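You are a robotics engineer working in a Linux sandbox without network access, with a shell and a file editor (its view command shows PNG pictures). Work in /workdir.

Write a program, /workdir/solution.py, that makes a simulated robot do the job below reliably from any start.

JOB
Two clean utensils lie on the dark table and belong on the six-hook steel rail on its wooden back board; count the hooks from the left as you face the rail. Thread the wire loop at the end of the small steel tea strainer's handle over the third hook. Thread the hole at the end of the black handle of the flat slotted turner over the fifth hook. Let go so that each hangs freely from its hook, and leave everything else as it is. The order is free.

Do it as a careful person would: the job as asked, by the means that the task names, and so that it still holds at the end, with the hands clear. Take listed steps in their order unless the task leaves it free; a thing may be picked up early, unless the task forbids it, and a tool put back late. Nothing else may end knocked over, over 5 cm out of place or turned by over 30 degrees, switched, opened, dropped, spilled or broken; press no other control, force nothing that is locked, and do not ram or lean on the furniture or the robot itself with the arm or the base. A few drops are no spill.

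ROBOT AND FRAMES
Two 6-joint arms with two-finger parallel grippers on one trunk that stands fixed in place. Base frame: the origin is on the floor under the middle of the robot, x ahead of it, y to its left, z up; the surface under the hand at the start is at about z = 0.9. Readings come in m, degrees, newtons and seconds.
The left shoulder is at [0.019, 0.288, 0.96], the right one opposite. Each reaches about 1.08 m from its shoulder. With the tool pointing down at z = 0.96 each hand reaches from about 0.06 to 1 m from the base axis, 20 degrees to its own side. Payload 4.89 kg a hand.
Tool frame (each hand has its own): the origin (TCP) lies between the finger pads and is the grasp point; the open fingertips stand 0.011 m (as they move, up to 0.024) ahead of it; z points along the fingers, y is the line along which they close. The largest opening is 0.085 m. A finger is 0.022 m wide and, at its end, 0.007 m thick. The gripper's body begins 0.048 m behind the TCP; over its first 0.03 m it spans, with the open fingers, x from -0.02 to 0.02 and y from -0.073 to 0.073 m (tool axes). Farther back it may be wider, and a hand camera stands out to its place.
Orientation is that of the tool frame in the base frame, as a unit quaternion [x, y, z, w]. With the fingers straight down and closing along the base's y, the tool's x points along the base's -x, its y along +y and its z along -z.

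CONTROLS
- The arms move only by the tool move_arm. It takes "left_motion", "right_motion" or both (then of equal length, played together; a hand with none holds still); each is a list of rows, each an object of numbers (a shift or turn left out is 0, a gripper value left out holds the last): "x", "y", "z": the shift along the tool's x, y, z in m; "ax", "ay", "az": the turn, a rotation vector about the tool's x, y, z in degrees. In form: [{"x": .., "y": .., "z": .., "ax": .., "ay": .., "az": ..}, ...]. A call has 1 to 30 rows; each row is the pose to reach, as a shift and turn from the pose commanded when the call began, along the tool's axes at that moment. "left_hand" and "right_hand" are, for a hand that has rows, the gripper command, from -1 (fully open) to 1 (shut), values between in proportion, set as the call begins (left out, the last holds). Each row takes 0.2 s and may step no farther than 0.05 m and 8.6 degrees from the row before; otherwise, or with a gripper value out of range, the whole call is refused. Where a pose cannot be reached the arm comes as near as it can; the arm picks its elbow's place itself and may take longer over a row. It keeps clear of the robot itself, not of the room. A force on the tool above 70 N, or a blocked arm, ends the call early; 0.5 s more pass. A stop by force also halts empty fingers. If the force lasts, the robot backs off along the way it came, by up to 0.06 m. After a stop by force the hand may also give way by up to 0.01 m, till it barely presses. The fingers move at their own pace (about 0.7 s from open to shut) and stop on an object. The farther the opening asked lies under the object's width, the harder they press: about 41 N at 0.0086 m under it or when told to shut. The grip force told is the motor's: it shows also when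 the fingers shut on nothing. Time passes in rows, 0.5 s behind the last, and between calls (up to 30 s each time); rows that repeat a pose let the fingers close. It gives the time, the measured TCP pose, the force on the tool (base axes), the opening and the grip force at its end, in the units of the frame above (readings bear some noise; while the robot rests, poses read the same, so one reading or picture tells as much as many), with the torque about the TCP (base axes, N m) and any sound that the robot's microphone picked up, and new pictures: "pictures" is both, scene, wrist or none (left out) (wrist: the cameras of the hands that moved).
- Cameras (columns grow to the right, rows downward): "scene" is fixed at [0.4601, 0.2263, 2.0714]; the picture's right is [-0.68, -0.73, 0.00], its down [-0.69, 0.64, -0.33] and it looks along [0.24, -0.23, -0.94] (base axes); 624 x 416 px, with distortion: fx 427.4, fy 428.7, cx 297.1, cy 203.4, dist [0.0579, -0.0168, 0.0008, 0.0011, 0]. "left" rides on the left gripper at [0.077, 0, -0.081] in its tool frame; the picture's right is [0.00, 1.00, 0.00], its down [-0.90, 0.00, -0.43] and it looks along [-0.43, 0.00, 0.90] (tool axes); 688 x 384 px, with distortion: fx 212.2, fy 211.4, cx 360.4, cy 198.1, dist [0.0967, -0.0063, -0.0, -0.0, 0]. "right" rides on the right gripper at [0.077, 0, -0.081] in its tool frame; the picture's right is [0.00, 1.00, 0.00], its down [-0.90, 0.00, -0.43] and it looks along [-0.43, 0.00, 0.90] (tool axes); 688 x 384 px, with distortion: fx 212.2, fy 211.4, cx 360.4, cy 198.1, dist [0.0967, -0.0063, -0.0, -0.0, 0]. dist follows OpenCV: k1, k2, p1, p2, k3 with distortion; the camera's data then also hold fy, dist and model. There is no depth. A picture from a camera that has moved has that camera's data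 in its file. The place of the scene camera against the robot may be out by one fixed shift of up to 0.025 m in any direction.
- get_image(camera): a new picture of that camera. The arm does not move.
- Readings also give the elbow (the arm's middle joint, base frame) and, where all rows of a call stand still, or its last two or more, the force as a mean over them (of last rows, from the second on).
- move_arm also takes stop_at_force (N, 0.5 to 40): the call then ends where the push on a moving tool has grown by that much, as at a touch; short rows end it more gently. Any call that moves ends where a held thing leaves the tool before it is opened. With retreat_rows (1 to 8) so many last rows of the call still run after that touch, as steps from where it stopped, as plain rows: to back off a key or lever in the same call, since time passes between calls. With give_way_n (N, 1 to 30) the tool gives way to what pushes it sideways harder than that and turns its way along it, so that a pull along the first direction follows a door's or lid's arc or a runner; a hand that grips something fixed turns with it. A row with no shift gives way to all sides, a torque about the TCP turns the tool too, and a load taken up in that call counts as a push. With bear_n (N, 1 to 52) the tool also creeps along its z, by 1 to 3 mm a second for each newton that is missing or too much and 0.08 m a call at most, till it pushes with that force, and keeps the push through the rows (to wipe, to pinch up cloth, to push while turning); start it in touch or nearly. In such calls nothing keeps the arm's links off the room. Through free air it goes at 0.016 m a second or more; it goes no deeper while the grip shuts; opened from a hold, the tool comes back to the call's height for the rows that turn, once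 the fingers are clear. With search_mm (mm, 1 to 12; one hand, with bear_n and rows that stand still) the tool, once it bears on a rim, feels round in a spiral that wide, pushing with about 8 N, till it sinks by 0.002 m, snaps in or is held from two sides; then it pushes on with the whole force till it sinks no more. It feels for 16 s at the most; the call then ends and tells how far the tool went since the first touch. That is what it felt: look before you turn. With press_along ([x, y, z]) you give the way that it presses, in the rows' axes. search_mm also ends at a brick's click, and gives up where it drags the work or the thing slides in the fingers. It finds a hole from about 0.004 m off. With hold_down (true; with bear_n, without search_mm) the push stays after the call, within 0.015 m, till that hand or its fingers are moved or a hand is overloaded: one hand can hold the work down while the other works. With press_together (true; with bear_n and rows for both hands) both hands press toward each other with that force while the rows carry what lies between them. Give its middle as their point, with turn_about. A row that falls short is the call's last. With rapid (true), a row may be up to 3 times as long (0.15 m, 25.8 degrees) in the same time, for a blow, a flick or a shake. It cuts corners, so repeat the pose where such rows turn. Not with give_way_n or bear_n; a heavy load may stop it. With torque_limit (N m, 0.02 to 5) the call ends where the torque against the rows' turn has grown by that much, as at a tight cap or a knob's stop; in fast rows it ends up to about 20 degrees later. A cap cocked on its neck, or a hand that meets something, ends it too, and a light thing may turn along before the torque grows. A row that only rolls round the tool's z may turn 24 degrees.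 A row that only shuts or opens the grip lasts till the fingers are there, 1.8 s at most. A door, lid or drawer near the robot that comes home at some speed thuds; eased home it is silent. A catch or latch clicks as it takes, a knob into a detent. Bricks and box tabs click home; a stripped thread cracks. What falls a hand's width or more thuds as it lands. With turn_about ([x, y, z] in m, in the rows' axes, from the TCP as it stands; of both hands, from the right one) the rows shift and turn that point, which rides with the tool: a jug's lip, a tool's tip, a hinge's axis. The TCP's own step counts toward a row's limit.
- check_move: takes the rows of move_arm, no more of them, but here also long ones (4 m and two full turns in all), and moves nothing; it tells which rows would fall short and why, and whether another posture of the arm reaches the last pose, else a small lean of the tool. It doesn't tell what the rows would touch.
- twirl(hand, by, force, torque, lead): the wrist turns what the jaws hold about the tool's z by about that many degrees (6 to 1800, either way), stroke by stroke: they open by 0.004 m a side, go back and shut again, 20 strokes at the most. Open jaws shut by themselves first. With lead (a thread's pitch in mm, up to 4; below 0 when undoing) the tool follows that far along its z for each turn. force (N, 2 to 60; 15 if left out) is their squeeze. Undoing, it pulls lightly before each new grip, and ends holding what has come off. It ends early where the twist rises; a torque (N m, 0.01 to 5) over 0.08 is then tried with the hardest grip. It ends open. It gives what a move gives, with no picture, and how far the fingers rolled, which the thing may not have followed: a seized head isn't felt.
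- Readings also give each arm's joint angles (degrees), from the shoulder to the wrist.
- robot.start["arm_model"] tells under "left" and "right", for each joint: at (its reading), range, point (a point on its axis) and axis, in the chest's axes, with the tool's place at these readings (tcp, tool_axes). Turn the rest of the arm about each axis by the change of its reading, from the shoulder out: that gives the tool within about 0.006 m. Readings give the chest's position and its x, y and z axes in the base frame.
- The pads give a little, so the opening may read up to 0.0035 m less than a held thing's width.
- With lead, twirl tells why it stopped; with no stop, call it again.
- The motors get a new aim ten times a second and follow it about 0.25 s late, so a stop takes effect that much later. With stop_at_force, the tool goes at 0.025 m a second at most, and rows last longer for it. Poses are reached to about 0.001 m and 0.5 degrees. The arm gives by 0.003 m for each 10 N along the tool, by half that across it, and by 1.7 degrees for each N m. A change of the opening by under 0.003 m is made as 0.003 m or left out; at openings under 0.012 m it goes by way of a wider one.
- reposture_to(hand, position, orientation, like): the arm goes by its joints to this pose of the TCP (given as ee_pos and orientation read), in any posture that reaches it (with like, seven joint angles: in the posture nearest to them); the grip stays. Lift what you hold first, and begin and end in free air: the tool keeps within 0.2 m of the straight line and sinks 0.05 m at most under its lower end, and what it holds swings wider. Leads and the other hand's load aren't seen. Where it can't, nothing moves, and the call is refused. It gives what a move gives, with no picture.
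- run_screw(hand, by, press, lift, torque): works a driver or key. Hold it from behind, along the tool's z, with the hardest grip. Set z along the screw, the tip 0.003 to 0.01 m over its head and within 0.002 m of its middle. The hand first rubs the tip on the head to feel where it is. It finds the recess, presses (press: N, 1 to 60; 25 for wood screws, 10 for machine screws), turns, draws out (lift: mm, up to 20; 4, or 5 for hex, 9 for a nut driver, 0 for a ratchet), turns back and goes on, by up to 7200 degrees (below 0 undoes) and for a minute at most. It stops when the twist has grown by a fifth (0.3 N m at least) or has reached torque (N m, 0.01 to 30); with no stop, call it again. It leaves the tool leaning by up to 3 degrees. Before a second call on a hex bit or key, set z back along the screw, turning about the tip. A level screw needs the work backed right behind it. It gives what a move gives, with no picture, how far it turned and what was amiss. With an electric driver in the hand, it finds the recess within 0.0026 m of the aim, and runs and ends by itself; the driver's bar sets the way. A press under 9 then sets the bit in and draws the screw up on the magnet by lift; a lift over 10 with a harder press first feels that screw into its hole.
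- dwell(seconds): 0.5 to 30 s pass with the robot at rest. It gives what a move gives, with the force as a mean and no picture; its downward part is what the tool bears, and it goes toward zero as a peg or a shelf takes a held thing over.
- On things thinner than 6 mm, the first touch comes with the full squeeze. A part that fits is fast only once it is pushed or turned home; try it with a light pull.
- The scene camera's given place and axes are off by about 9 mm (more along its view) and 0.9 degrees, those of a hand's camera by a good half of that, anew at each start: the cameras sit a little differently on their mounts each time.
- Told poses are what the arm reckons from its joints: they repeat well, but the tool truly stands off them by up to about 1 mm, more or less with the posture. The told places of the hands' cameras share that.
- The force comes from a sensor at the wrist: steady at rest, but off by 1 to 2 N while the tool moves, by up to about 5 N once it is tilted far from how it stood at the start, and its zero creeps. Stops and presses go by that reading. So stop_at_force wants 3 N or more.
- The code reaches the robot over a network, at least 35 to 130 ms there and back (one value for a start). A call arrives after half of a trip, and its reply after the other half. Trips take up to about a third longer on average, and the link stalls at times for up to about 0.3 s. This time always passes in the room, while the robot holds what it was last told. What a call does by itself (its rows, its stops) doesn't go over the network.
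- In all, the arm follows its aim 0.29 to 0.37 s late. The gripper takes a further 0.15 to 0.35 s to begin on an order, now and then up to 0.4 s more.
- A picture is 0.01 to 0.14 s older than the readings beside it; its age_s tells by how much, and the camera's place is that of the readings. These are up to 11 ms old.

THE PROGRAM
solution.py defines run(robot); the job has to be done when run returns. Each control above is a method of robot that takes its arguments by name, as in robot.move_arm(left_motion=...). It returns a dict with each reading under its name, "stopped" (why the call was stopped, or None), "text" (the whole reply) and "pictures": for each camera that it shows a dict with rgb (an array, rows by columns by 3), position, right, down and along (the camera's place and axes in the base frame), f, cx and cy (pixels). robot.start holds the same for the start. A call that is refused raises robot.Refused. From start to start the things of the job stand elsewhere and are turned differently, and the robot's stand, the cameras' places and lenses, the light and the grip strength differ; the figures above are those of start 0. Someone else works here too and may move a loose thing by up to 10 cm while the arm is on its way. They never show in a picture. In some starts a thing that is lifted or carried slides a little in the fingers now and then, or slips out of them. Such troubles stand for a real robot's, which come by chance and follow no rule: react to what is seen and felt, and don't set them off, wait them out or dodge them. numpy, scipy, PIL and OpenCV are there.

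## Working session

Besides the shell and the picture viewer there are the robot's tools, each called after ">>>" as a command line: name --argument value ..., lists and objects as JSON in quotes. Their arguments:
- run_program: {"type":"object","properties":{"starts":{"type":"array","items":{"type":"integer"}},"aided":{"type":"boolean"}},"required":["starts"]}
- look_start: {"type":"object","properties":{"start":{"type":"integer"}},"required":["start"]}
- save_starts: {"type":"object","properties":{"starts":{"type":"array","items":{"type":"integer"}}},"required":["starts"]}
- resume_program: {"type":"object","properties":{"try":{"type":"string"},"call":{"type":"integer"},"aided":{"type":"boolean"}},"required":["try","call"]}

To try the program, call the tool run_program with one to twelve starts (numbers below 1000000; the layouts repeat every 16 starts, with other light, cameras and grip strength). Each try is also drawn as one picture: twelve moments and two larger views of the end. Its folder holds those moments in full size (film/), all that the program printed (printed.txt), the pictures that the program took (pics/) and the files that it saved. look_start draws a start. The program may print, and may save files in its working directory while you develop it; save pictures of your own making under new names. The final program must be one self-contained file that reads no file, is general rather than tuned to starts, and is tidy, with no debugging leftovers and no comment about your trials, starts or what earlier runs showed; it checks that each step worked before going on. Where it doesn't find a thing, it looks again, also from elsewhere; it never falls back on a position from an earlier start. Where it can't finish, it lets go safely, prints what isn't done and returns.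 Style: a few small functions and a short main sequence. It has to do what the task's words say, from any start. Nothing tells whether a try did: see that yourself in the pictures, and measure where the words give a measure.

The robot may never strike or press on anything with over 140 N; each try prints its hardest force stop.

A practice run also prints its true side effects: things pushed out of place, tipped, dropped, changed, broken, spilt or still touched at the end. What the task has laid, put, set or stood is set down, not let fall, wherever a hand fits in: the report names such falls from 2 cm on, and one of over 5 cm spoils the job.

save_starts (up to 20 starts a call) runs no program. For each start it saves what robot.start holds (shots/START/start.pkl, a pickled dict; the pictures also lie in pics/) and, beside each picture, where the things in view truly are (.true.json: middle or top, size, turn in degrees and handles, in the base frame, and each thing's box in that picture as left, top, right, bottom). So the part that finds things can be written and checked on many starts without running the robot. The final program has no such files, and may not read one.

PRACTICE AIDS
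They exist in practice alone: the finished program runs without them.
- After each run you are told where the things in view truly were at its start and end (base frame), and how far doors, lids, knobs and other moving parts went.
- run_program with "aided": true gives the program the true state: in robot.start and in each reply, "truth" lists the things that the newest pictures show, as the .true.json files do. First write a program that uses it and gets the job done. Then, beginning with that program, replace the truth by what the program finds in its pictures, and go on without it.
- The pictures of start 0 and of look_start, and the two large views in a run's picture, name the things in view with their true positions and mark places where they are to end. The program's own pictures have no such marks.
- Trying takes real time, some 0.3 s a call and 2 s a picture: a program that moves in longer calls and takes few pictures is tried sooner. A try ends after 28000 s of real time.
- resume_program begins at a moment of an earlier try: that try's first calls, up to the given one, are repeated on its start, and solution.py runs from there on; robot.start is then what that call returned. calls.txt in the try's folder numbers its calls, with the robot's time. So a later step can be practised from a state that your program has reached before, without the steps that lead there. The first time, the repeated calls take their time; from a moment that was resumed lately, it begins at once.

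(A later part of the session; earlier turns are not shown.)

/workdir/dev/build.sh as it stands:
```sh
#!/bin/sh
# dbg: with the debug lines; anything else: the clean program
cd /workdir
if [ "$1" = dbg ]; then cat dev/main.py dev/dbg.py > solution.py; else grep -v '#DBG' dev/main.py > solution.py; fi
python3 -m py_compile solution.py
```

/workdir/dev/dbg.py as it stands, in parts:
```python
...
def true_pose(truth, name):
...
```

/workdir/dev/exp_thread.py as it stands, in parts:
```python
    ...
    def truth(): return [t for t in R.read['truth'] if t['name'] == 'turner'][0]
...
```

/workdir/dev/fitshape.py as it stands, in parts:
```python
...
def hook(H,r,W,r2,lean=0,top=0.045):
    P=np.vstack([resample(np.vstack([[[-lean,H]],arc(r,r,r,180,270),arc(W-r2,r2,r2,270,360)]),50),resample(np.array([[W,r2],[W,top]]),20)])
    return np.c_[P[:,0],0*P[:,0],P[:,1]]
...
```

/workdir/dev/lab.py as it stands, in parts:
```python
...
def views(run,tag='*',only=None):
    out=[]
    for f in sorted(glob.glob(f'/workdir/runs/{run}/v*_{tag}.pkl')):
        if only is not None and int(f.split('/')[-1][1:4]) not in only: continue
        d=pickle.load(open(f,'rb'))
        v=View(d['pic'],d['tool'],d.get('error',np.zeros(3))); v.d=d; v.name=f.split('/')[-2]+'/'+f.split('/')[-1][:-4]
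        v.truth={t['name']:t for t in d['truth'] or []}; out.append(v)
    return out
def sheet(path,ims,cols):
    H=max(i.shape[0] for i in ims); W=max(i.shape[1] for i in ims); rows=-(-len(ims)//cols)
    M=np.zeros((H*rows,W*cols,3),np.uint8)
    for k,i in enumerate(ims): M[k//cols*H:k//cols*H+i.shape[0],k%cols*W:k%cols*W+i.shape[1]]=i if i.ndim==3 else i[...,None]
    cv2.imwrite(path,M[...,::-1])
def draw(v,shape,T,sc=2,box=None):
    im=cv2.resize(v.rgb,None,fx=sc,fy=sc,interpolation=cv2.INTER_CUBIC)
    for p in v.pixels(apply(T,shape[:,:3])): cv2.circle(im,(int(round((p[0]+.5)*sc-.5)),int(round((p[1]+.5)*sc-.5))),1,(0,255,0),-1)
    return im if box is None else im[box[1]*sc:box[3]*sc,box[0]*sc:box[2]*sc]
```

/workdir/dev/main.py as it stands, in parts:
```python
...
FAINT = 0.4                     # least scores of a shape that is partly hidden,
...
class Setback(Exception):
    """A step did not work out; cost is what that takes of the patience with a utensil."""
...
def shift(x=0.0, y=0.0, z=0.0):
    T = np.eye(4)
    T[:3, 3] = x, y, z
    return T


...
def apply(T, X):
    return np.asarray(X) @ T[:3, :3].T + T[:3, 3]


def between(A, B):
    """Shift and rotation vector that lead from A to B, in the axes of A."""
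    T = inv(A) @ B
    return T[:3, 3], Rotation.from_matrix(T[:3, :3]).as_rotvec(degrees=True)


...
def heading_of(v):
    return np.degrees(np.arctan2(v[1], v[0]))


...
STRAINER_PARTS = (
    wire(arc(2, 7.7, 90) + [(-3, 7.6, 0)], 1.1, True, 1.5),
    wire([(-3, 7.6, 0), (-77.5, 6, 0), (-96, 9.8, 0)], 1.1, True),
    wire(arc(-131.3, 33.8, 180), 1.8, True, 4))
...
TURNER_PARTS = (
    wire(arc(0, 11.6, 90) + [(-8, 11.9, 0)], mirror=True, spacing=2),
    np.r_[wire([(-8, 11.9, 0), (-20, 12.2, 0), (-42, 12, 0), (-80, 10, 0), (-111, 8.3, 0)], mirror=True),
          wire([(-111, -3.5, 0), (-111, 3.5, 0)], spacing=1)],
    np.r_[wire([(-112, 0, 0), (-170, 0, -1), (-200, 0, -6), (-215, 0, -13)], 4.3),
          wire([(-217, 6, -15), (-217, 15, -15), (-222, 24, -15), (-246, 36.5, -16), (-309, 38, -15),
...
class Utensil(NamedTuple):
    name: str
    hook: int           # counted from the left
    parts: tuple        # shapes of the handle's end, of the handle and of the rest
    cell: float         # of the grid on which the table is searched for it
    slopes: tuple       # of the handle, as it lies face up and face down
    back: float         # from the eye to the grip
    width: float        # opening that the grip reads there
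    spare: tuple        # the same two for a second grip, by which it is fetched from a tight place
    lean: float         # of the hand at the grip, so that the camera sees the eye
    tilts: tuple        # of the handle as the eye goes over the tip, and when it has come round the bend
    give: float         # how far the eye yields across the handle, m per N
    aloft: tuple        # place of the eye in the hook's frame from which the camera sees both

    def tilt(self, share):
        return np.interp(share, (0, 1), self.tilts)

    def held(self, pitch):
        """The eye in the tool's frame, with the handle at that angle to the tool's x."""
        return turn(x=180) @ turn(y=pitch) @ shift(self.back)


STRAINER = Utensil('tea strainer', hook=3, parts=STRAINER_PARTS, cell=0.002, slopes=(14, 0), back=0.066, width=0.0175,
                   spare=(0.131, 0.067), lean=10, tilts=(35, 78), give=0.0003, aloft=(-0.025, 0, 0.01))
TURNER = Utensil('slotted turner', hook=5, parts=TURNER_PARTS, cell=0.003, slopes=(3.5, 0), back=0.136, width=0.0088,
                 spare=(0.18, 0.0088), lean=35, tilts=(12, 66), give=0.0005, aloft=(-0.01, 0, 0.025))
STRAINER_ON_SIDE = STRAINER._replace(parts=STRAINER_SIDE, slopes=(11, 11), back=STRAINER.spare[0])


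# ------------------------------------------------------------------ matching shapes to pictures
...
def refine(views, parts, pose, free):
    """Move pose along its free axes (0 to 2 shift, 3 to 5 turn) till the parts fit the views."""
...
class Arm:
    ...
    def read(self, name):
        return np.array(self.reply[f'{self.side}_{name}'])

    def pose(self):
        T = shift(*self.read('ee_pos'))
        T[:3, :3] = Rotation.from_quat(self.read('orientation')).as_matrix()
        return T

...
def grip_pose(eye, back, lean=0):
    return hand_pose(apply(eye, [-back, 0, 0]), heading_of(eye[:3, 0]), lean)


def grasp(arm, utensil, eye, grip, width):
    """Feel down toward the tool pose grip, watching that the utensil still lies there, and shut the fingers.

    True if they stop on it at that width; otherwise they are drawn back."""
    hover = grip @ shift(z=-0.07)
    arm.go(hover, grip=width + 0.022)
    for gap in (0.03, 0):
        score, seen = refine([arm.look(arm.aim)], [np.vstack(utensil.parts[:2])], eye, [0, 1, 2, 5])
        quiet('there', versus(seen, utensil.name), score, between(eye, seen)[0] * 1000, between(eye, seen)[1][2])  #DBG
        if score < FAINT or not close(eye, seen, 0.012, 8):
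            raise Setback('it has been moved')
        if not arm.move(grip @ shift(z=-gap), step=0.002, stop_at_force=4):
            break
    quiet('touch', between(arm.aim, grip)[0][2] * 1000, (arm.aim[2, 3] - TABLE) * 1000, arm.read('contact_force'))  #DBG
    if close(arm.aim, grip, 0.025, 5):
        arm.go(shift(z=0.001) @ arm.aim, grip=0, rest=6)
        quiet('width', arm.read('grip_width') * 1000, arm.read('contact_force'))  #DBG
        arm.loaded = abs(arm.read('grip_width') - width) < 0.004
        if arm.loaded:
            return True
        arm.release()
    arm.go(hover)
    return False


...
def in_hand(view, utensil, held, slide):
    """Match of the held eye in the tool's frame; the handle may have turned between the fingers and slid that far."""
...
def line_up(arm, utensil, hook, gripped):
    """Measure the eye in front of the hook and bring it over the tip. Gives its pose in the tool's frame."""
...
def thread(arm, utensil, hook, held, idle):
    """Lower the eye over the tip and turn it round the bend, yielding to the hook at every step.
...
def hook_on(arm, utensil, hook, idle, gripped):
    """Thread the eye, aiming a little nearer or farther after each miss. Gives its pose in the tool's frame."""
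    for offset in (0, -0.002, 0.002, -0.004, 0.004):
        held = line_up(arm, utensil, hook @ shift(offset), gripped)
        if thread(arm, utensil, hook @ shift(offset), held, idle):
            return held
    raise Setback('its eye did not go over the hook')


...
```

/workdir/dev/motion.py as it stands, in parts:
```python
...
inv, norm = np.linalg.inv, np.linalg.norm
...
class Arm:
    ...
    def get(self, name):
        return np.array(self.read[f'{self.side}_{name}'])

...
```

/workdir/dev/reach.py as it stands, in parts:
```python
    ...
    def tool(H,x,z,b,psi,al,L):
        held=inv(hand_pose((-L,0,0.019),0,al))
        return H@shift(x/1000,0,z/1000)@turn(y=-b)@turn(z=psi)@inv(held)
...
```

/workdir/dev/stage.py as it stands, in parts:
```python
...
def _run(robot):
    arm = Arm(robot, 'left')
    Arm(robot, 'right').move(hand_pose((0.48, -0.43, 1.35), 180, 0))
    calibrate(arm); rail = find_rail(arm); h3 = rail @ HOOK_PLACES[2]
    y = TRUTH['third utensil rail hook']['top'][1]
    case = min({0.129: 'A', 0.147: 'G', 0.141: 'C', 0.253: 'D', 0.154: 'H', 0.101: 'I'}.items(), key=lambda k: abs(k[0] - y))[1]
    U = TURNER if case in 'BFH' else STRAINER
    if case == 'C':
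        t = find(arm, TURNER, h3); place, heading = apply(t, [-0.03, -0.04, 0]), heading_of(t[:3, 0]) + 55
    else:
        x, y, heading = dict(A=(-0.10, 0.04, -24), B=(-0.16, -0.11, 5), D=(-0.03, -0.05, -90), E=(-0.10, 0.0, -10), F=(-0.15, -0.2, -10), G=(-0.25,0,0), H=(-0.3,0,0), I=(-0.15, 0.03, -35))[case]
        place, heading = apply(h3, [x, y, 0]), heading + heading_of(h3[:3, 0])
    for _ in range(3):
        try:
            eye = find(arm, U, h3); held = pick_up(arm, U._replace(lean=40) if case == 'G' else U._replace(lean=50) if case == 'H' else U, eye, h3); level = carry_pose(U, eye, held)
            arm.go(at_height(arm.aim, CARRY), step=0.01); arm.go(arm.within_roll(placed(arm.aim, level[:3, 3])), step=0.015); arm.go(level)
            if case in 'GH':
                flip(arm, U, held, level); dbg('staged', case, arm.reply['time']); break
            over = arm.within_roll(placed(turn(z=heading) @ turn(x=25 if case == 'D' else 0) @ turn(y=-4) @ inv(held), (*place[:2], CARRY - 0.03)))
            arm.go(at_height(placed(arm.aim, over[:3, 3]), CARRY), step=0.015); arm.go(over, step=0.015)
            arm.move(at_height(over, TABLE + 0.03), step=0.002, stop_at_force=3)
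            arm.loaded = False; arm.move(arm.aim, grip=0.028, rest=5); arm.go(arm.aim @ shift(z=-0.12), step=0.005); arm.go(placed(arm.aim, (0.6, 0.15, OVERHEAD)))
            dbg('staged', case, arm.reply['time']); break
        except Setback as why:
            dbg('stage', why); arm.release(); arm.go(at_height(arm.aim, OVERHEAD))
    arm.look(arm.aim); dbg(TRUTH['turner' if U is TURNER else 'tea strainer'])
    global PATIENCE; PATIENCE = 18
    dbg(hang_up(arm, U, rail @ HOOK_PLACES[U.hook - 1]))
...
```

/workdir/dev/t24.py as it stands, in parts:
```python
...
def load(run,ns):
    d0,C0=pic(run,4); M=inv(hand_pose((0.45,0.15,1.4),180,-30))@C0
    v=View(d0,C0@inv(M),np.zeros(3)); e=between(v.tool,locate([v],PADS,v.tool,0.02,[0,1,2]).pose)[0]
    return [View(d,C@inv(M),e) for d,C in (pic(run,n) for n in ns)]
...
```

```bash
cd /workdir; for s in 0 13 97 100 102; do echo "== $s"; grep -v "^ *trace\|^pads\|^rail\|^{" runs/029_start$s/notes.txt | cut -c1-110; done
```

```text
== 0
spot [ -0.5 -1.6 1.4 -176.7 -0.9 -0.2] 0.87
spot [ 1.3 -0.1 0.1 -0.5 0.6 0.3] 0.96
there [ 7.9 0.2 -20.9 -0.5 0.6 1.6] 0.84 [ 6.9 0.4 -21. ] 1.33
stage it has been moved
spot [ -0.4 -1.6 0.7 -176.3 -0.9 0.6] 0.87
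spot [ 0.9 -0.2 -0.2 -0.1 0.7 0.2] 0.97
there [ 7.7 -0.5 -20.3 -0.1 0.7 0.8] 0.87 [ 7. -0.3 -20. ] 0.56
stage it has been moved
spot [ -0.4 -1.4 1. -176.6 -1. 0.1] 0.86
spot [ 1.1 -0.3 -0.8 -0.1 1. 0.2] 0.97
there [ 0.7 -0. -0.8 -0.1 1. 0.2] 0.97 [-0.4 0.3 0.1] 0.05
there [ 0.7 0.3 -1.8 -0.1 1. 0.2] 0.99 [-0.3 0.6 -1. ] 0.06
touch 4.52 24.4 [1.7 0.2 0.8]
width 17.5 [ 1.4 -0.5 2.1]
staged A 146.5
hook [-1.9 -0.3 1.1] 0.95
spot [-263.4 -119.1 -28.4 134.2 -110.3 42.2] 0.32
spot [-263.3 -611.7 -43.3 -2.3 -5. -74.7] 0.36
spot [-238.1 -130.4 -53.4 18.4 8.9 -64.5] 0.41
spot [-1.2 -1.2 2.6 2.3 -1.8 0.6] 0.72
spot [ 0.7 0.4 -0.5 0.9 0.1 0.6] 0.73
there [-0. -0.4 -0.4 0.9 0.1 0.1] 0.83 [-0.7 -0.8 0.1] -0.52
touch 51.47 71.3 [0.2 0. 0.9]
there [0.4 0.8 4.9 0.9 0.1 0.6] 1.0 [-0. 0.4 4.4] -0.02
there [-0.8 0.9 5.5 0.9 0.1 0.6] 1.0 [-1.2 0.5 5. ] -0.01
touch 5.81 42.0 [ 0.2 -0.4 -1. ]
width 64.4 [ 1. -0.1 -1.3]
spot [-3.3 -4.9 1.3 -1.5 0.2 -1. ] 0.66
spot [ 0.3 -1.8 -0.7 -4.5 0.6 -0.8] 0.77
there [ 0. -1.6 -1.7 -4.5 0.6 -1. ] 1.03 [-0.3 0.3 -0.9] -0.21
there [-0.8 -1.1 -0.5 -4.5 0.6 -1.3] 0.99 [-1.2 0.7 0.3] -0.47
touch 4.84 24.6 [ 1.2 -0.6 0.1]
width 17.8 [ 0.3 -0.9 1.2]
eye [-1.4 -1.3 3.8] 1.03 slid [-1.9 -0.3 3.7 -7.6]
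eye [-1.5 -0.7 1.8] 0.97 slid [ 0.6 0.1 -3.2 6.5]
eye [-1.1 -0.8 0.6] 0.96 slid [ 0.5 0.3 -2.5 6.1]
threaded 24 steps, entry maxF [2.7 1. 2.9]; maxF [2.7 1. 2.9] give [-0.2 0. 0.1] pull [-5. -0.2 -1.2]
hangs [-1.2 -0.3 -8. -7.4 5.6 -0.6] 0.77
True
== 13
spot [ -2.6 3.9 3. 178.3 1.7 0.7] 0.89
spot [-0.6 2.5 -1.1 2. 1.3 0.3] 1.0
there [ 0.6 2.1 -4. 2. 1.3 0.4] 1.0 [ 1.3 -0.5 -2.9] 0.07
there [-0.2 1.5 -2.2 2. 1.3 0.3] 1.02 [ 0.4 -1.1 -1.1] -0.04
touch 3.47 24.1 [0. 0.5 1.2]
width 17.7 [0.8 0.3 2.2]
! lost 60.2 [ 44.7 13.4 100. ] 0.0
stage it slipped out of the fingers
spot [ -2.6 2.8 3.5 178.2 1.8 1.7] 0.88
spot [ -0.7 1.6 -0.9 -179.1 -0.3 1.3] 0.99
there [ 0.5 1. -3.8 -179.1 -0.2 1.3] 1.02 [1.3 0.7 2.9] 0.04
there [ 0.5 0.7 -2.3 -179.1 -0.3 1.3] 1.01 [1.2 0.9 1.4] -0.03
touch 3.86 24.1 [0.1 0.4 0.5]
width 17.7 [-1. 0.6 2.1]
! lost 105.7 [ 44.7 15.3 100.2] 0.0
stage it slipped out of the fingers
spot [-3.1 1.9 2.5 -2.9 -0.2 0.1] 0.83
spot [-1.5 2.1 -1.7 2.5 1. 0.1] 0.98
there [-16.1 -57.7 -14.5 2.5 1. 1.2] 0.27 [ 2.1 -1.8 -8.6] 1.07
stage it has been moved
hook [-1.3 -0.9 -0.6] 0.98
spot [-2.9 1.1 -0.4 -0.8 1.5 0.3] 0.81
spot [-1.1 0.9 -1. 1.4 1. -0.4] 1.0
there [-0.5 0.1 -2.7 1.4 1. -0.5] 1.02 [ 0.7 -0.9 -1.6] -0.17
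there [-0.7 -0.2 -1.8 1.4 1. -0.4] 1.04 [ 0.5 -1.1 -0.8] -0.04
touch 3.47 23.9 [0.4 0.4 1.5]
width 17.7 [-0.1 0.2 2.4]
eye [-1.8 -1.7 4.5] 0.96 slid [-0.9 0.4 2.7 -7. ]
eye [-1.5 -0.7 0.6] 0.88 slid [ 0.5 -0.2 -2. 4. ]
not threaded 3 steps, entry maxF [1. 0.9 3.4]; maxF [1. 0.9 3.4] give [-0.3 -0. 0.4]
eye [-2. -1.8 2. ] 0.95 slid [-0.8 0.1 2.6 -6.4]
eye [-2. -2.2 0.6] 0.87 slid [-0.1 -0.1 -1.6 3. ]
eye [-1.5 -2.2 0.1] 0.81 slid [ 0.5 -0.1 -2.2 4.8]
threaded 24 steps, entry maxF [0.4 0.6 0.2]; maxF [1.1 0.6 1.2] give [ 0.1 0. -0.1] pull [-3.7 -0.4 -1.7]
hangs [ 0.5 1.6 10. 179.4 0.8 -1.2] 0.97
True
== 97
spot [-0.6 -1.1 -1. -2.3 -0.6 -0.2] 1.0
spot [-0.6 -0. 1.9 -0.4 -0.8 -0.3] 1.01
there [-1.3 0.7 2.9 -0.4 -0.8 0.2] 0.86 [-0.6 0.7 1.1] 0.51
there [-0.8 1. 2. -0.4 -0.8 0.4] 0.87 [-0.1 1. 0.1] 0.63
touch 11.58 23.4 [-0.8 -1.6 0.1]
width 8.7 [-0.5 -1.5 -0.3]
staged H 105.5
hook [-1.1 -0.6 -1.9] 1.01
spot [ 1.8 -2. 4. -177.1 0.7 -9.7] 0.59
spot [ -1.6 -0.8 4.5 178.6 -0.4 9.9] 1.05
there [ -2.1 -1. 6.7 178.6 -0.8 9.9] 1.01 [-0.2 0.2 -2.2] 0.24
there [ -2. -0.8 6.9 178.6 -0.5 9.9] 1.06 [-0.1 0.1 -2.5] 0.06
touch 24.93 24.9 [-0.1 -1. 2.2]
width 9.3 [-0.2 -1.2 1. ]
eye [-4.8 -1.1 5.1] 0.54 slid [ -2.8 -11. 0.5 -23. ]
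eye [-2.9 -0. 4.6] 0.49 slid [ -1.4 -10.9 -0.4 -20.4]
eye [-11.6 -1.6 10. ] 0.51 slid [-10.5 -10.1 6.4 -32.8]
spot [ -0.2 -2.7 8. -175.1 1.5 -11.3] 0.94
spot [ -0.9 -1.5 5.8 179.6 -0.9 10.3] 1.09
there [ -1.5 -1.8 6.3 179.6 -1. 10.3] 1.26 [-0.5 0.3 -0.5] 0.07
there [ -1.4 -1.6 6.3 179.6 -0.8 10.3] 1.27 [-0.4 0.1 -0.5] -0.04
touch 24.05 25.0 [0. 0.7 2.1]
width 8.7 [0.3 1.1 1.1]
eye [-1.3 -1.5 5. ] 1.33 slid [ 0.4 0.1 -0.3 -1.1]
eye [-0.7 -1.5 5.6] 1.2 slid [-0.1 0.1 -0.4 -2. ]
eye [-0.7 -0.4 5.7] 1.3 slid [ 0.4 0.5 -0.5 -1.6]
threaded 24 steps, entry maxF [0.4 0.5 0.8]; maxF [1. 0.8 1.3] give [ 0.2 0. -0.1] pull [-0.8 0.2 -0.9]
hangs [ -0.4 0.4 -11.2 178.2 -0.9 2. ] 0.97
True
== 100
spot [ -0.4 1.6 1.9 178. 0.2 2.3] 0.87
spot [-0.1 0.6 -1.5 1.9 1.1 -0.2] 0.9
there [ 0.5 0.8 -2.3 1.9 1.1 0.1] 1.11 [ 0.7 0.2 -0.7] 0.28
there [-0.3 0.7 -1. 1.9 1.1 0.2] 1.13 [-0.2 0.1 0.5] 0.37
touch 5.52 24.4 [0.7 1.2 1.2]
width 18.1 [-0.4 1.8 4.2]
staged G 101.4
hook [-2.7 0.1 0.6] 0.99
spot [ 0.2 18. -2.6 4. 0.9 8.8] 0.43
spot [ 0. 1. 4.9 1.6 -2.7 0.7] 0.62
spot [ -9.2 16.6 5.5 175.9 10.9 33.5] 0.52
spot [-0.3 1.1 6. 3.1 -3.2 0.8] 0.69
there [-0.6 1.1 5.9 3.1 -3.2 1. ] 0.82 [-0.3 -0.1 -0.1] 0.17
there [-0.4 0.9 5.3 3.1 -3.2 1. ] 0.91 [-0.1 -0.3 -0.7] 0.14
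touch 2.66 27.2 [-0.3 -0.3 1.3]
width 18.1 [-0.7 0.8 3.2]
eye [-1.5 -0.6 5.4] 1.05 slid [-0.5 -0.1 -3.3 -6.6]
eye [-2.1 -1.3 3.8] 0.86 slid [-0.4 -0. -0.8 2.3]
not threaded 3 steps, entry maxF [0.2 1.1 3.6]; maxF [0.2 1.1 3.6] give [0. 0. 0.]
eye [-1.7 0.1 4. ] 1.06 slid [-0.5 -0.2 -3.2 -6. ]
eye [-0.7 -1.1 1.5] 0.9 slid [ 0.3 0. -3.7 8.1]
eye [-1.8 -1. 3.4] 0.84 slid [-0.3 -0.1 -2. 4.5]
threaded 24 steps, entry maxF [0.3 1.1 0.9]; maxF [0.6 1.1 0.9] give [-0. -0. -0.] pull [-3.4 0.4 -1.4]
hangs [ 1.5 0.1 9.7 1.4 1. -0.4] 0.93
True
== 102
spot [ 2.2 4.8 -5.6 1.1 0.3 0.9] 0.35
spot [ 228.7 -384.9 92.6 4.6 -14.2 4.7] 0.33
spot [ 0.3 -2.6 3.5 2.2 -1.2 -0.5] 1.12
spot [ 1.1 0. 3. 0.5 -1.7 -0.4] 1.09
spot [-1.3 1.3 1.8 -2.2 -1. -0.5] 0.84
spot [ 0.7 -0.4 0.8 -179.5 0.6 -0.1] 0.98
there [ 1. -0.5 -1.6 -179.5 0.8 -0.1] 1.11 [0.3 0.2 2.4] 0.1
there [ 0.1 -0.6 -0.5 -179.5 0.9 -0.1] 1.12 [-0.6 0.2 1.4] 0.14
touch 3.46 24.1 [-0.8 -0.2 1.9]
width 17.5 [ 0.2 -0.9 2.5]
staged C 160.6
hook [-0.4 0.1 -0. ] 0.95
spot [-105.8 123.5 -20.4 166.9 -65.2 5.5] 0.43
spot [-111.7 147.5 -6.7 97. 141. 23.8] 0.25
spot [ -43.3 -372.3 27.6 -11.5 -11.2 -59.3] 0.39
spot [ -1.8 -1.2 4.7 -176.1 0.2 -5.3] 0.7
spot [ 1. 0.2 3.5 1.1 -2.2 -0.3] 0.81
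there [-0.6 0.1 6. 1.1 -2.2 -0.1] 0.92 [-1.6 -0.1 2.6] 0.19
there [ 0.1 0.2 3.2 1.1 -2.2 -0.1] 0.92 [-0.9 0. -0.2] 0.16
touch 13.25 35.9 [-2.3 0. 5. ]
width 18.0 [-0.6 -0.5 0.8]
eye [-1.2 -0.8 4. ] 1.02 slid [-0.9 -0.2 5.3 -9. ]
eye [-0.3 0.4 0.4] 0.95 slid [ 0.4 0. -3.5 7.5]
not threaded 3 steps, entry maxF [1.8 1.2 5.3]; maxF [1.8 1.2 5.3] give [-0.2 0. 0.4]
eye [-1.6 -1.2 3.9] 1.03 slid [-1.3 -0.1 5.5 -9.1]
eye [-1.7 0.6 0.7] 0.93 slid [ 0.1 0. -2.6 7.8]
eye [-1.5 0.4 1.6] 0.92 slid [ 0.1 -0.1 -2.2 6.5]
threaded 24 steps, entry maxF [1. 0.4 0.9]; maxF [1.1 0.8 1.3] give [ 0. 0. -0.] pull [-4.1 -0.3 -1.2]
hangs [ 1.6 0.2 10. 1.4 -0.1 -0.7] 0.99
True
```

```bash
cd /workdir; grep -B1 "not threaded" runs/02[3789]_*/notes.txt | grep trace | cut -c1-330; cd dev; cat > t33.py <<'E'
from lab import *
for run in ('029_start102','029_start100','029_start13'):
    R=pickle.load(open(f'/workdir/runs/{run}/replies.pkl','rb'))
    k=[i for i,r in enumerate(R) if r['tag']=='thread'][0]
    print(run)
    for r in R[k-3:k+16]:
        print(' ',r['tag'],round(r['time'],1),np.array(r['left_ee_pos'])*1000,np.array(r['left_contact_force']),np.array(r.get('left_mean force',[0])),np.array(r['left_ft_torque'])*1000, round(r['left_grip_width']*1000,1))
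E
python3 t33.py
```

```text
runs/023_start11/notes.txt-trace [[ 0. 0. 0. -0. -0.2 0.1] [ 0. 0. 0. 0.4 -0.5 -0. ] [ 0. 0. 0. 0.4 -0.8 -0.3] [ 0. 0. 0. 0.5 0. -0.1] [ 0. 0. 0. 0.4 0.4 -0.6] [ 0. 0. 0. 0.4 -0.1 -0.6] [ 0. 0. 0. 3.5 0.7 0.7] [ 0.4 -0.1 0.3 5.2 1.3 2.2] [ 0.8 -0.3 1. 7.6 1.4 2.9] [ 1.5 -0.5 2.1 5.7 0.8 3.5] [ 1.5 -0.7 3.1 6.5 0.9 3.5] [ 1.7 -1.
runs/023_start13/notes.txt-trace [[ 0. 0. 0. -0.1 0. 0.3] [ 0. 0. 0. 0.6 -0.3 1. ] [-0. 0. 0. 0.7 -0.2 3.3]]
runs/023_start13/notes.txt-trace [[ 0. 0. 0. -0.3 0.1 -0.1] [ 0. 0. 0. 0.2 0.5 2.5] [-0.3 0. 0.4 1.4 0.6 3.7]]
runs/028_start100/notes.txt-trace [[ 0. 0. 0. -0.2 -0.2 -0.4] [ 0. 0. 0. -0.4 0.4 3.1]]
runs/029_start100/notes.txt-trace [[ 0. 0. 0. -0.2 0.1 0.2] [ 0. 0. 0. -0. 0.9 0.7] [ 0. 0. 0. 0.2 1.1 3.6]]
runs/029_start102/notes.txt-trace [[ 0. 0. 0. -0.3 -0. -0.1] [ 0. 0. 0. 0.4 1.2 2.4] [-0.2 0. 0.4 1.8 0.5 5.3]]
runs/029_start13/notes.txt-trace [[ 0. 0. 0. 0. -0.3 -0. ] [ 0. 0. 0. 1. 0.9 2.5] [-0.3 -0. 0.4 -0.1 0.3 3.4]]
029_start102
  line_up 352.6 [ 726.8  164.6 1360.7] [-2.3 -0.1  1.3] [-2.1 -0.4  0.9] [  60. -170.   50.] 18.0
  line_up 355.3 [ 762.4  164.5 1370.4] [-2.  -0.6  1.4] [-2.1 -0.8  1.6] [ 100. -120.   90.] 18.0
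  line_up 357.5 [ 787.4  164.9 1370.7] [-2.9 -0.5  1. ] [-2.4 -0.6  1.1] [  90. -250.  100.] 18.0
  thread 358.4 [ 787.3  164.9 1370.7] [-2.6 -0.5  0.8] [-2.5 -0.4  0.9] [  80. -250.   90.] 18.0
  strayed 359.6 [ 787.3  164.9 1370.6] [-2.1 -0.7  0.8] [-2.5 -0.5  0.9] [ 100. -200.  100.] 18.0
  thread 360.8 [ 786.8  163.7 1368.4] [-3.2  0.4  3.5] [0] [ -20. -330.   40.] 18.0
  thread 361.7 [ 785.9  163.6 1367.4] [-4.  -0.7  6.5] [0] [  20. -440.  100.] 18.0
  thread 362.5 [ 785.9  163.6 1367.4] [-4.3 -0.8  6.6] [-4.4 -0.7  6.3] [  20. -420.  110.] 18.0
  thread 363.4 [ 787.2  163.7 1369.6] [-2.4 -0.8  1.5] [0] [ 120. -150.  120.] 18.0
  thread 365.1 [ 762.1  164.2 1368.9] [-1.7 -1.   1.6] [0] [170. -60. 140.] 18.0
  thread 365.9 [ 762.   164.3 1368.9] [-1.2 -0.7  1.7] [-1.5 -0.7  1.8] [120.   0. 110.] 18.0
  line_up 367.8 [ 726.   164.1 1353.3] [-1.9 -0.8  1.5] [-1.9 -0.6  1.6] [130. -50. 150.] 18.0
  line_up 369.6 [ 725.   165.5 1360. ] [-1.9 -0.9  1.3] [-1.8 -0.6  1.3] [ 130. -110.  130.] 18.0
  line_up 372.2 [ 760.8  165.2 1369.8] [-2.  -0.2  1.3] [-2.  -0.5  1.5] [  50. -120.   50.] 18.0
  line_up 374.3 [ 786.2  164.2 1369.9] [-2.1 -0.8  1.1] [-2.1 -0.7  1.4] [ 110. -160.  120.] 18.0
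  thread 375.1 [ 786.1  164.2 1369.9] [-2.2 -0.7  1.3] [-2.  -0.5  1.4] [ 110. -150.  100.] 18.0
  strayed 376.4 [ 786.1  164.2 1369.9] [-2.1 -0.3  1.5] [-2.  -0.5  1.3] [  70. -120.   70.] 18.0
  thread 377.6 [ 784.9  164.3 1367.7] [-2.1 -1.   1. ] [0] [ 130. -190.  130.] 18.0
  thread 378.5 [ 785.   164.1 1364.8] [-2.  -1.   1.2] [0] [ 130. -150.  140.] 18.0
029_start100
  line_up 283.4 [ 694.2  165.5 1358.8] [-0.8 -2.4 -0.9] [-0.4 -2.4 -1.2] [ 180. -140.  160.] 18.1
  line_up 286.1 [ 729.2  167.  1369. ] [-1.1 -2.2 -1.6] [-1.3 -2.5 -1. ] [ 170. -250.  140.] 18.1
  line_up 288.2 [ 754.   168.4 1368.8] [-1.  -2.6 -0.6] [-0.9 -2.6 -0.6] [ 210. -120.  190.] 18.1
  thread 289.1 [ 753.9  168.4 1368.9] [-1.2 -2.5 -0.5] [-1.  -2.5 -0.8] [ 200. -130.  180.] 18.1
  strayed 290.5 [ 753.9  168.4 1368.9] [-1.1 -2.5 -0.5] [-1.  -2.6 -0.8] [ 200. -120.  200.] 18.1
  thread 291.6 [ 753.9  167.6 1367.3] [-1.1 -1.8  0.1] [0] [ 140. -170.  130.] 18.1
  thread 292.6 [ 754.   167.5 1366.8] [-2.6 -1.8  2.7] [0] [  80. -410.   90.] 18.1
  thread 293.5 [ 754.   167.5 1366.8] [-2.4 -2.   2.9] [-2.5 -1.9  2.7] [  80. -380.  110.] 18.1
  thread 294.4 [ 754.1  167.3 1368.6] [-0.8 -1.7 -1. ] [0] [ 130. -160.   90.] 18.1
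  thread 296.1 [ 730.   166.8 1369.2] [-0.9 -2.1 -0.5] [0] [ 180. -100.  150.] 18.1
  thread 297.1 [ 730.   166.8 1369.3] [-1.1 -2.7 -1. ] [-1.  -2.3 -0.8] [ 240. -180.  200.] 18.1
  line_up 299.0 [ 696.9  165.2 1349.3] [-0.2 -2.5 -1.1] [-0.5 -2.3 -0.7] [180. -90. 190.] 18.1
  line_up 301.0 [ 693.7  165.4 1358.6] [-0.7 -2.7 -1.1] [-0.8 -2.6 -1.4] [ 230. -160.  180.] 18.1
  line_up 303.7 [ 727.6  166.1 1369. ] [-1.9 -2.6 -1.4] [-1.7 -2.7 -1.2] [ 210. -300.  200.] 18.1
  line_up 305.9 [ 753.3  167.5 1368.7] [-0.9 -2.3 -1. ] [-0.9 -2.3 -0.8] [ 180. -160.  170.] 18.1
  thread 306.8 [ 753.2  167.5 1368.8] [-1.1 -2.2 -0.8] [-1.  -2.2 -0.9] [ 170. -160.  160.] 18.1
  strayed 308.1 [ 753.2  167.5 1368.8] [-1.4 -2.1 -1.1] [-1.  -2.2 -0.9] [ 170. -230.  170.] 18.1
  thread 309.3 [ 752.1  168.4 1366.3] [-1.  -2.5 -0.8] [0] [ 210. -160.  190.] 18.1
  thread 310.2 [ 752.5  168.3 1363.2] [-1.  -2.3 -0.3] [0] [180. -90. 180.] 18.1
029_start13
  line_up 240.7 [ 711.4  128.2 1353.6] [-0.1  0.4 -2.3] [ 0.   0.  -2.3] [ -50. -290.  -40.] 17.7
  line_up 243.4 [ 746.2  126.  1363. ] [-0.5 -0.3 -2.5] [-0.3 -0.1 -2.3] [  10. -350.   50.] 17.7
  line_up 245.4 [ 771.   125.3 1363.5] [-0.3 -0.3 -2.7] [-0.2 -0.1 -2.5] [   0. -350.   50.] 17.7
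  thread 246.3 [ 771.   125.3 1363.5] [-0.2 -0.4 -2.5] [-0.2 -0.1 -2.6] [  30. -320.   70.] 17.7
  strayed 247.6 [ 771.   125.3 1363.5] [ 0.1 -0.3 -2.6] [-0.2 -0.1 -2.5] [  10. -310.   40.] 17.7
  thread 248.7 [ 770.6  125.2 1361.3] [-0.6  0.4  0.3] [0] [-100. -460.  -10.] 17.7
  thread 249.6 [ 769.6  125.3 1360.3] [-2.1  0.3  0.3] [0] [ -80. -540.    0.] 17.7
  thread 250.4 [ 769.6  125.4 1360.3] [-2.6  0.2  0.3] [-2.4  0.4  0.5] [ -60. -560.   20.] 17.7
  thread 251.3 [ 770.6  124.4 1361.9] [-0.6  0.5 -2.4] [0] [ -40. -370.  -20.] 17.7
  thread 253.0 [ 746.1  126.7 1362.1] [-0.1 -0.1 -2. ] [0] [  20. -280.   50.] 17.7
  thread 253.8 [ 746.2  126.7 1362. ] [-0.1  0.  -2.2] [-0.1  0.  -2.4] [  10. -290.   30.] 17.7
  line_up 255.7 [ 710.6  128.2 1346.8] [ 0.2  0.4 -2.6] [-0.1  0.3 -2.5] [ -30. -340.  -50.] 17.7
  line_up 257.4 [ 710.1  128.3 1353. ] [-0.5 -0.1 -2.6] [-0.2 -0.1 -2.9] [ -20. -360.   30.] 17.7
  line_up 260.1 [ 745.3  125.8 1362.9] [-0.7 -0.1 -2.6] [-0.7  0.  -2.6] [  10. -400.   40.] 17.7
  line_up 262.2 [ 770.   124.7 1362.8] [-0.9 -0.2 -2.5] [-0.5 -0.2 -2.2] [  10. -390.   60.] 17.7
  thread 263.0 [ 769.9  124.7 1362.9] [-0.6  0.  -2.3] [-0.6 -0.2 -2.3] [ -10. -350.   50.] 17.7
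  strayed 264.3 [ 769.9  124.7 1362.9] [-0.5 -0.4 -1.8] [-0.5 -0.2 -2.3] [  30. -280.   80.] 17.7
  thread 265.4 [ 768.7  125.7 1359.8] [-0.3 -0.1 -2.2] [0] [   0. -310.   30.] 17.7
  thread 266.3 [ 769.   125.5 1357.1] [-0.4  0.4 -2.3] [0] [ -40. -330.  -10.] 17.7
```

```bash
cd /workdir/dev; cat > t34.py <<'E'
import glob,re
for f in sorted(glob.glob('/workdir/runs/02[2-9]_*/notes.txt')):
    L=open(f).read().split('\n'); w=0; hook=''; first=None
    for l in L:
        if l.startswith('hook'): hook=l[5:]
        if l.startswith('width'): w=float(l.split()[1]); first=None
        if l.startswith('eye') and first is None: first=l[4:]
        if 'threaded' in l:
            if w>14: print(f.split('/')[3], 'hook',hook[:-5], 'eye',first, '=>', l[:60].split(';')[0].replace('steps, entry maxF',''))
            first=None
E
python3 t34.py
```

```text
022_start10 hook [-1.5 0.8 0.1] eye [-0.8 0.2 2.9] 1.06 slid [-0.8 0.3 2.5 -7.6] => threaded 24  [0.3 0.4 0.4]
022_start12 hook [-1.6 1.2 1.3] eye [0.4 0.4 0.3] 0.92 slid [ -1.1 0.6 5.1 -12.8] => not threaded 6  [0.4 0.7 1.5]
022_start12 hook [-1.6 1.2 1.3] eye [ 0. 0.5 -0.8] 0.89 slid [ -6.1 0.8 9.1 -20.3] => threaded 24  [0.9 0.7 0.5]
022_start6 hook [-0.6 -0.2 -1.3] eye [-1.7 -0.2 1.2] 0.99 slid [ -2.6 -0.8 5.3 -12. ] => threaded 24  [0.9 0.4 0.9]
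022_start7 hook [-0.5 2.8 1.1] eye [0.2 1.9 1.2] 0.95 slid [-0. 1. -3.1 1.8] => not threaded 9  [5.8 0.8 3.2]
022_start7 hook [-0.5 2.8 1.1] eye [-1.3 1.7 2.9] 0.96 slid [-1.7 0.8 0. -4.6] => threaded 24  [2.1 0.5 2. ]
022_start8 hook [-0.8 -0.2 -0.3] eye [-1.6 0.8 -2.2] 0.95 slid [ -9.1 0.5 9.7 -21.6] => threaded 24  [0.7 0.7 0.9]
022_start9 hook [-1.2 -1. 0.2] eye [-0.7 0.9 -1.1] 1.0 slid [ -1.3 0.1 7.8 -16.6] => threaded 24  [0.7 0.6 0.7]
023_start1 hook [-1.2 0.4 -1. ] eye [-1.9 -1.5 1. ] 0.97 slid [-1.1 -0.1 2.6 -7.2] => threaded 24  [3. 0.5 2.7]
023_start10 hook [-1.9 0.9 0.2] eye [-1.2 -1.2 1.9] 1.06 slid [-1.2 0. 2.7 -6.9] => threaded 24  [1.3 0.3 1.8]
023_start11 hook [-0.5 0.2 -0. ] eye [ 3.1 1.3 -3.2] 1.03 slid [ 3.9 0.4 -0. 9.8] => not threaded 24  [7.6 1.4 2.9]
023_start11 hook [-0.5 0.2 -0. ] eye [ 0.1 0.3 -1.3] 0.98 slid [ 0.3 0.4 9.1 -7.4] => threaded 24  [2.1 0.7 1.8]
023_start13 hook [-1.7 -0.7 -0.2] eye [-2.1 -3.1 3.9] 1.0 slid [-1.9 0.2 2.3 -6.8] => not threaded 3  [0.7 0.3 3.3]
023_start13 hook [-1.7 -0.7 -0.2] eye [-1.9 -2.5 3.3] 1.0 slid [-1.2 0.1 2.2 -6.2] => not threaded 3  [1.4 0.6 3.7]
023_start13 hook [-1.7 -0.7 -0.2] eye [-1.3 -2.4 2.9] 1.03 slid [-1.1 0.1 2.7 -6.1] => threaded 24  [0.9 0.4 0.5]
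023_start15 hook [-0.3 -0.4 -0.6] eye [-1. -1.1 2. ] 1.02 slid [-1.1 -0.1 1.5 -6.5] => threaded 24  [2.9 1.1 2.9]
023_start7 hook [-0.7 2.9 1.5] eye [-0. 1.7 1.4] 1.0 slid [-1. 1. -0.7 -1.7] => threaded 24  [0.9 0.7 0.4]
025_start11 hook [-0.9 0.5 0.3] eye [ 1. 0.2 -2.7] 0.98 slid [ 0.7 0.4 1.5 -4.2] => threaded 24  [0.6 0.9 0.6]
027_start102 hook [-1.4 0.2 0.6] eye [-0.7 -0.1 1.3] 1.01 slid [-1.5 -0.4 1.9 -3.9] => threaded 24  [0.5 1.3 0.4]
028_start100 hook [-2.6 0.1 1. ] eye [-2. -1.5 5.5] 1.0 slid [ -2.1 -0.5 5.5 -12.6] => not threaded 2  [0.4 0.4 3.1]
028_start100 hook [-2.6 0.1 1. ] eye [-2.1 -3. 5.5] 1.01 slid [ -1.8 -0.3 5. -12.6] => threaded 24  [1.1 1.5 0.6]
028_start97 hook [-1.7 -0.7 -1.3] eye [-1.7 -0.8 2.3] 1.04 slid [-0.5 0.2 1.8 -7.3] => threaded 24  [1.1 0.4 1.7]
029_start0 hook [-1.9 -0.3 1.1] eye [-1.4 -1.3 3.8] 1.03 slid [-1.9 -0.3 3.7 -7.6] => threaded 24  [2.7 1. 2.9]
029_start100 hook [-2.7 0.1 0.6] eye [-1.5 -0.6 5.4] 1.05 slid [-0.5 -0.1 -3.3 -6.6] => not threaded 3  [0.2 1.1 3.6]
029_start100 hook [-2.7 0.1 0.6] eye [-1.7 0.1 4. ] 1.06 slid [-0.5 -0.2 -3.2 -6. ] => threaded 24  [0.3 1.1 0.9]
029_start102 hook [-0.4 0.1 -0. ] eye [-1.2 -0.8 4. ] 1.02 slid [-0.9 -0.2 5.3 -9. ] => not threaded 3  [1.8 1.2 5.3]
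029_start102 hook [-0.4 0.1 -0. ] eye [-1.6 -1.2 3.9] 1.03 slid [-1.3 -0.1 5.5 -9.1] => threaded 24  [1. 0.4 0.9]
029_start13 hook [-1.3 -0.9 -0.6] eye [-1.8 -1.7 4.5] 0.96 slid [-0.9 0.4 2.7 -7. ] => not threaded 3  [1. 0.9 3.4]
029_start13 hook [-1.3 -0.9 -0.6] eye [-2. -1.8 2. ] 0.95 slid [-0.8 0.1 2.6 -6.4] => threaded 24  [0.4 0.6 0.2]
```

```bash
cd /workdir/dev; cat > t35.py <<'E'
from lab import *
U=STRAINER
parts=[p[p[:,0]>0.018-U.back] for p in U.parts[:2]]
ims=[]
for run in ('029_start102','029_start13','029_start0','028_start97','023_start13','023_start10','023_start15','023_start1'):
    a=views(run,'line_up')[0]; b=views(run,'strayed')[0]
    held=shift(z=0.003)@U.held(24)
    print(run)
    for v in (a,b):
        G=inv(v.tool)@true_pose(v.truth,'tea strainer')
        m=in_hand(v,U,held,0.03)
        t=v.truth['tea strainer']
        print('  true eye',G[:3,3]*1000,round(heading_of(G[::2,0][:2]),1),'meas',m.pose[:3,3]*1000,round(heading_of(m.pose[::2,0][:2]),1),round(m.score,2),'nominal',held[:3,3]*1000,'centre',apply(inv(v.tool),t['centre'])*1000,'handle',apply(inv(v.tool),t['handles'][0])*1000,t['tilt'])
        if len(ims)<4: ims.append(draw(v,np.vstack(parts)[::3],v.tool@m.pose,4,(315,80,405,260)))
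sheet('/workdir/view/a.png',ims,4)
E
python3 t35.py
```

```text
029_start102
  true eye [62.2  0.4 36.7] 19.7 meas [62.6  0.2 33.6] 17.6 1.02 nominal [60.3  0.  29.8] centre [-18.2  -0.    8.7] handle [21.1  0.2 22.5] 51
  true eye [62.2  0.7 36.3] 19.6 meas [62.4  0.2 36.9] 26.6 0.93 nominal [60.3  0.  29.8] centre [-18.1   0.3   8.4] handle [20.5  0.5 22. ] 42
029_start13
  true eye [59.9 -1.  33.6] 24.1 meas [60.3 -0.4 30.2] 23.0 0.96 nominal [60.3  0.  29.8] centre [-18.1  -1.4  -0.5] handle [20.1 -1.1 16.4] 49
  true eye [61.1 -0.7 31.9] 22.3 meas [60.1 -0.2 30.8] 23.2 0.88 nominal [60.3  0.  29.8] centre [-17.9  -1.7   0.2] handle [20.8 -1.2 15.9] 43
029_start0
  true eye [59.5 -0.1 32.3] 23.7 meas [59.9  0.3 27.9] 16.2 1.03 nominal [60.3  0.  29.8] centre [-18.6   0.2  -1.3] handle [19.   0.1 15. ] 48
  true eye [60.1 -0.  33.6] 24.2 meas [59.5  0.3 31.1] 21.8 0.97 nominal [60.3  0.  29.8] centre [-17.8  -0.   -0.7] handle [19.6  0.  15.9] 40
028_start97
  true eye [60.9 -0.4 31.9] 23.7 meas [60.4 -0.2 29.6] 17.9 1.03 nominal [60.3  0.  29.8] centre [-17.3  -0.4  -1.7] handle [21.1 -0.3 14.9] 50
  true eye [61.2 -0.6 31.9] 23.5 meas [59.8  0.2 33.6] 25.6 0.96 nominal [60.3  0.  29.8] centre [-17.1  -0.3  -1.4] handle [20.2 -0.4 14.6] 43
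023_start13
  true eye [59.  -2.3 33.2] 24.3 meas [59.  -0.2 28.5] 19.0 1.0 nominal [60.3  0.  29.8] centre [-18.8  -1.3  -1.2] handle [19.  -1.8 15.6] 50
  true eye [60.3 -1.2 32. ] 22.4 meas [59.3 -0.1 30.9] 24.6 0.93 nominal [60.3  0.  29.8] centre [-18.7  -0.8   0.2] handle [19.7 -1.  15.8] 44
023_start10
  true eye [59.8 -0.8 32.6] 24.1 meas [59.8  0.  31.1] 24.4 1.06 nominal [60.3  0.  29.8] centre [-18.1   0.3  -1.6] handle [19.6 -0.2 15.1] 50
  true eye [59.6 -0.7 32.8] 23.7 meas [59.2 -0.  32.9] 29.0 0.92 nominal [60.3  0.  29.8] centre [-18.6   0.7  -0.8] handle [19.4  0.  15.7] 43
023_start15
  true eye [59.6 -0.5 31.8] 23.6 meas [59.6  0.1 29.8] 19.4 1.02 nominal [60.3  0.  29.8] centre [-18.6   0.4  -1.6] handle [19.1  0.  14.6] 50
  true eye [60.3 -1.3 31.8] 22.8 meas [59.1 -0.1 33. ] 25.5 0.98 nominal [60.3  0.  29.8] centre [-18.4   0.5  -0.5] handle [19.7 -0.3 15.3] 42
023_start1
  true eye [61.  -1.2 31.3] 22.7 meas [60.   0.1 31.7] 24.8 0.97 nominal [60.3  0.  29.8] centre [-17.8   0.   -0.9] handle [20.4 -0.5 14.8] 49
  true eye [59.8 -1.2 32.7] 24.1 meas [59.1  0.3 28.4] 19.1 0.91 nominal [60.3  0.  29.8] centre [-18.2  -0.   -1.4] handle [20.2 -0.6 15.5] 42
```

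View /workdir/view/a.png

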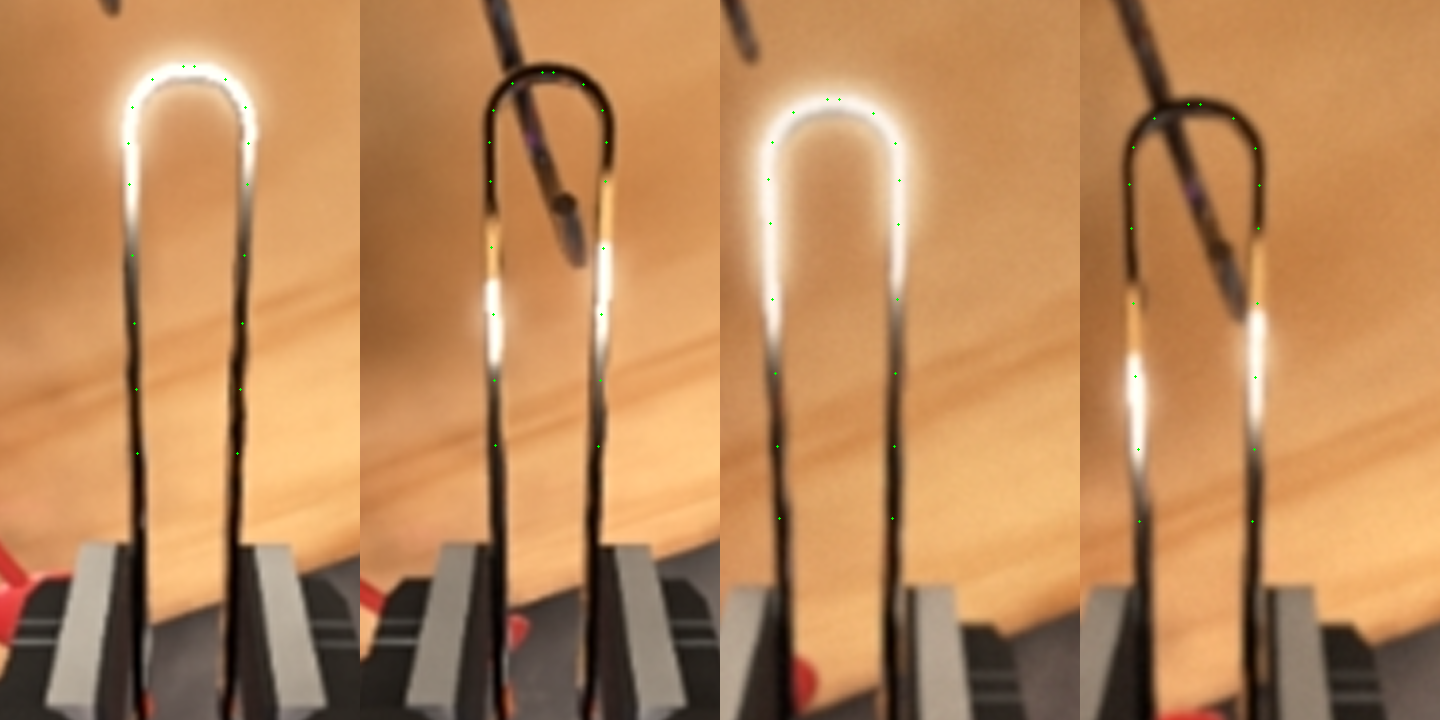

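```bash
cd /workdir/dev; cat > t36.py <<'E'
from lab import *
rng=np.random.default_rng(0)
res={0:[],1:[]}
for run in [r.split('/')[-1] for r in sorted(glob.glob('/workdir/runs/02[89]_*'))]:
    for v in views(run,'grasp'):
        c=[(norm(grip_pose(true_pose(v.truth,U.name),U.back)[:2,3]-v.tool[:2,3]),U.name,U) for U in (STRAINER,TURNER) if true_pose(v.truth,U.name) is not None]
        d,_,U=min(c); G=true_pose(v.truth,U.name)
        for k in range(3):
            g=G@shift(*rng.normal(0,[0.0015,0.0015,0.002]))
            for i,free in enumerate(([0,1,2,5],[0,1,5])):
                m=refine([v],[np.vstack(U.parts[:2])],g,free); res[i].append((m.score,norm(between(g,m.pose)[0])*1000,norm(between(g,m.pose)[1])))
for i in res:
    A=np.array(res[i]); print(len(A),'score',np.percentile(A[:,0],[0,5,50])*100,'dist',np.percentile(A[:,1],[50,95,100]),'ang',np.percentile(A[:,2],[50,95,100]),'alarms',((A[:,0]<FAINT)|(A[:,1]>12)|(A[:,2]>8)).sum())
E
python3 t36.py
```

```text
189 score [74.2 80.2 99.7] dist [ 3.7 18.2 24.8] ang [0.3 1.  1.9] alarms 12
189 score [67.9 78.1 97.6] dist [2.2 5.1 8.9] ang [0.3 1.1 1.6] alarms 0
```

```bash
cd /workdir/dev; python3 - <<'E'
s=open('main.py').read()
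s=s.replace("[np.vstack(utensil.parts[:2])], eye, [0, 1, 2, 5])","[np.vstack(utensil.parts[:2])], eye, [0, 1, 5])")
s=s.replace("""    aloft: tuple        # place""","""    bias: float         # of the first aim, along the hook's x: glare makes a bright loop seem nearer than it is
    aloft: tuple        # place""")
old=s[s.index("STRAINER = Utensil("):s.index("STRAINER_ON_SIDE =")]
new='''STRAINER = Utensil('tea strainer', hook=3, parts=STRAINER_PARTS, cell=0.002, slopes=(14, 0),
                   back=0.066, width=0.0175, spare=(0.131, 0.065), lean=10,
                   tilts=(35, 78), give=0.0003, bias=-0.0018, aloft=(-0.025, 0, 0.01))
TURNER = Utensil('slotted turner', hook=5, parts=TURNER_PARTS, cell=0.003, slopes=(3.5, 0),
                 back=0.136, width=0.0088, spare=(0.18, 0.0088), lean=35,
                 tilts=(12, 66), give=0.0005, bias=0, aloft=(-0.01, 0, 0.025))
'''
s=s.replace(old,new)
old=s[s.index("        held = line_up(arm, utensil, hook @ shift(offset), gripped)"):s.index("    raise Setback('its eye did not go over")]
new='''        target = hook @ shift(utensil.bias + offset)
        held = line_up(arm, utensil, target, gripped)
        if thread(arm, utensil, target, held, idle):
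            return held
'''
s=s.replace(old,new)
open('main.py','w').write(s)
t=open('stage.py').read()
t=t.replace("0.141: 'C'","0.141: 'I'").replace("0.154: 'H'","0.154: 'E'").replace("0.147: 'G'","0.147: 'A'")
open('stage.py','w').write(t)
E
./build.sh dbg; cat stage.py >> ../solution.py; python3 -m py_compile ../solution.py && echo ok
```

```text
ok
```

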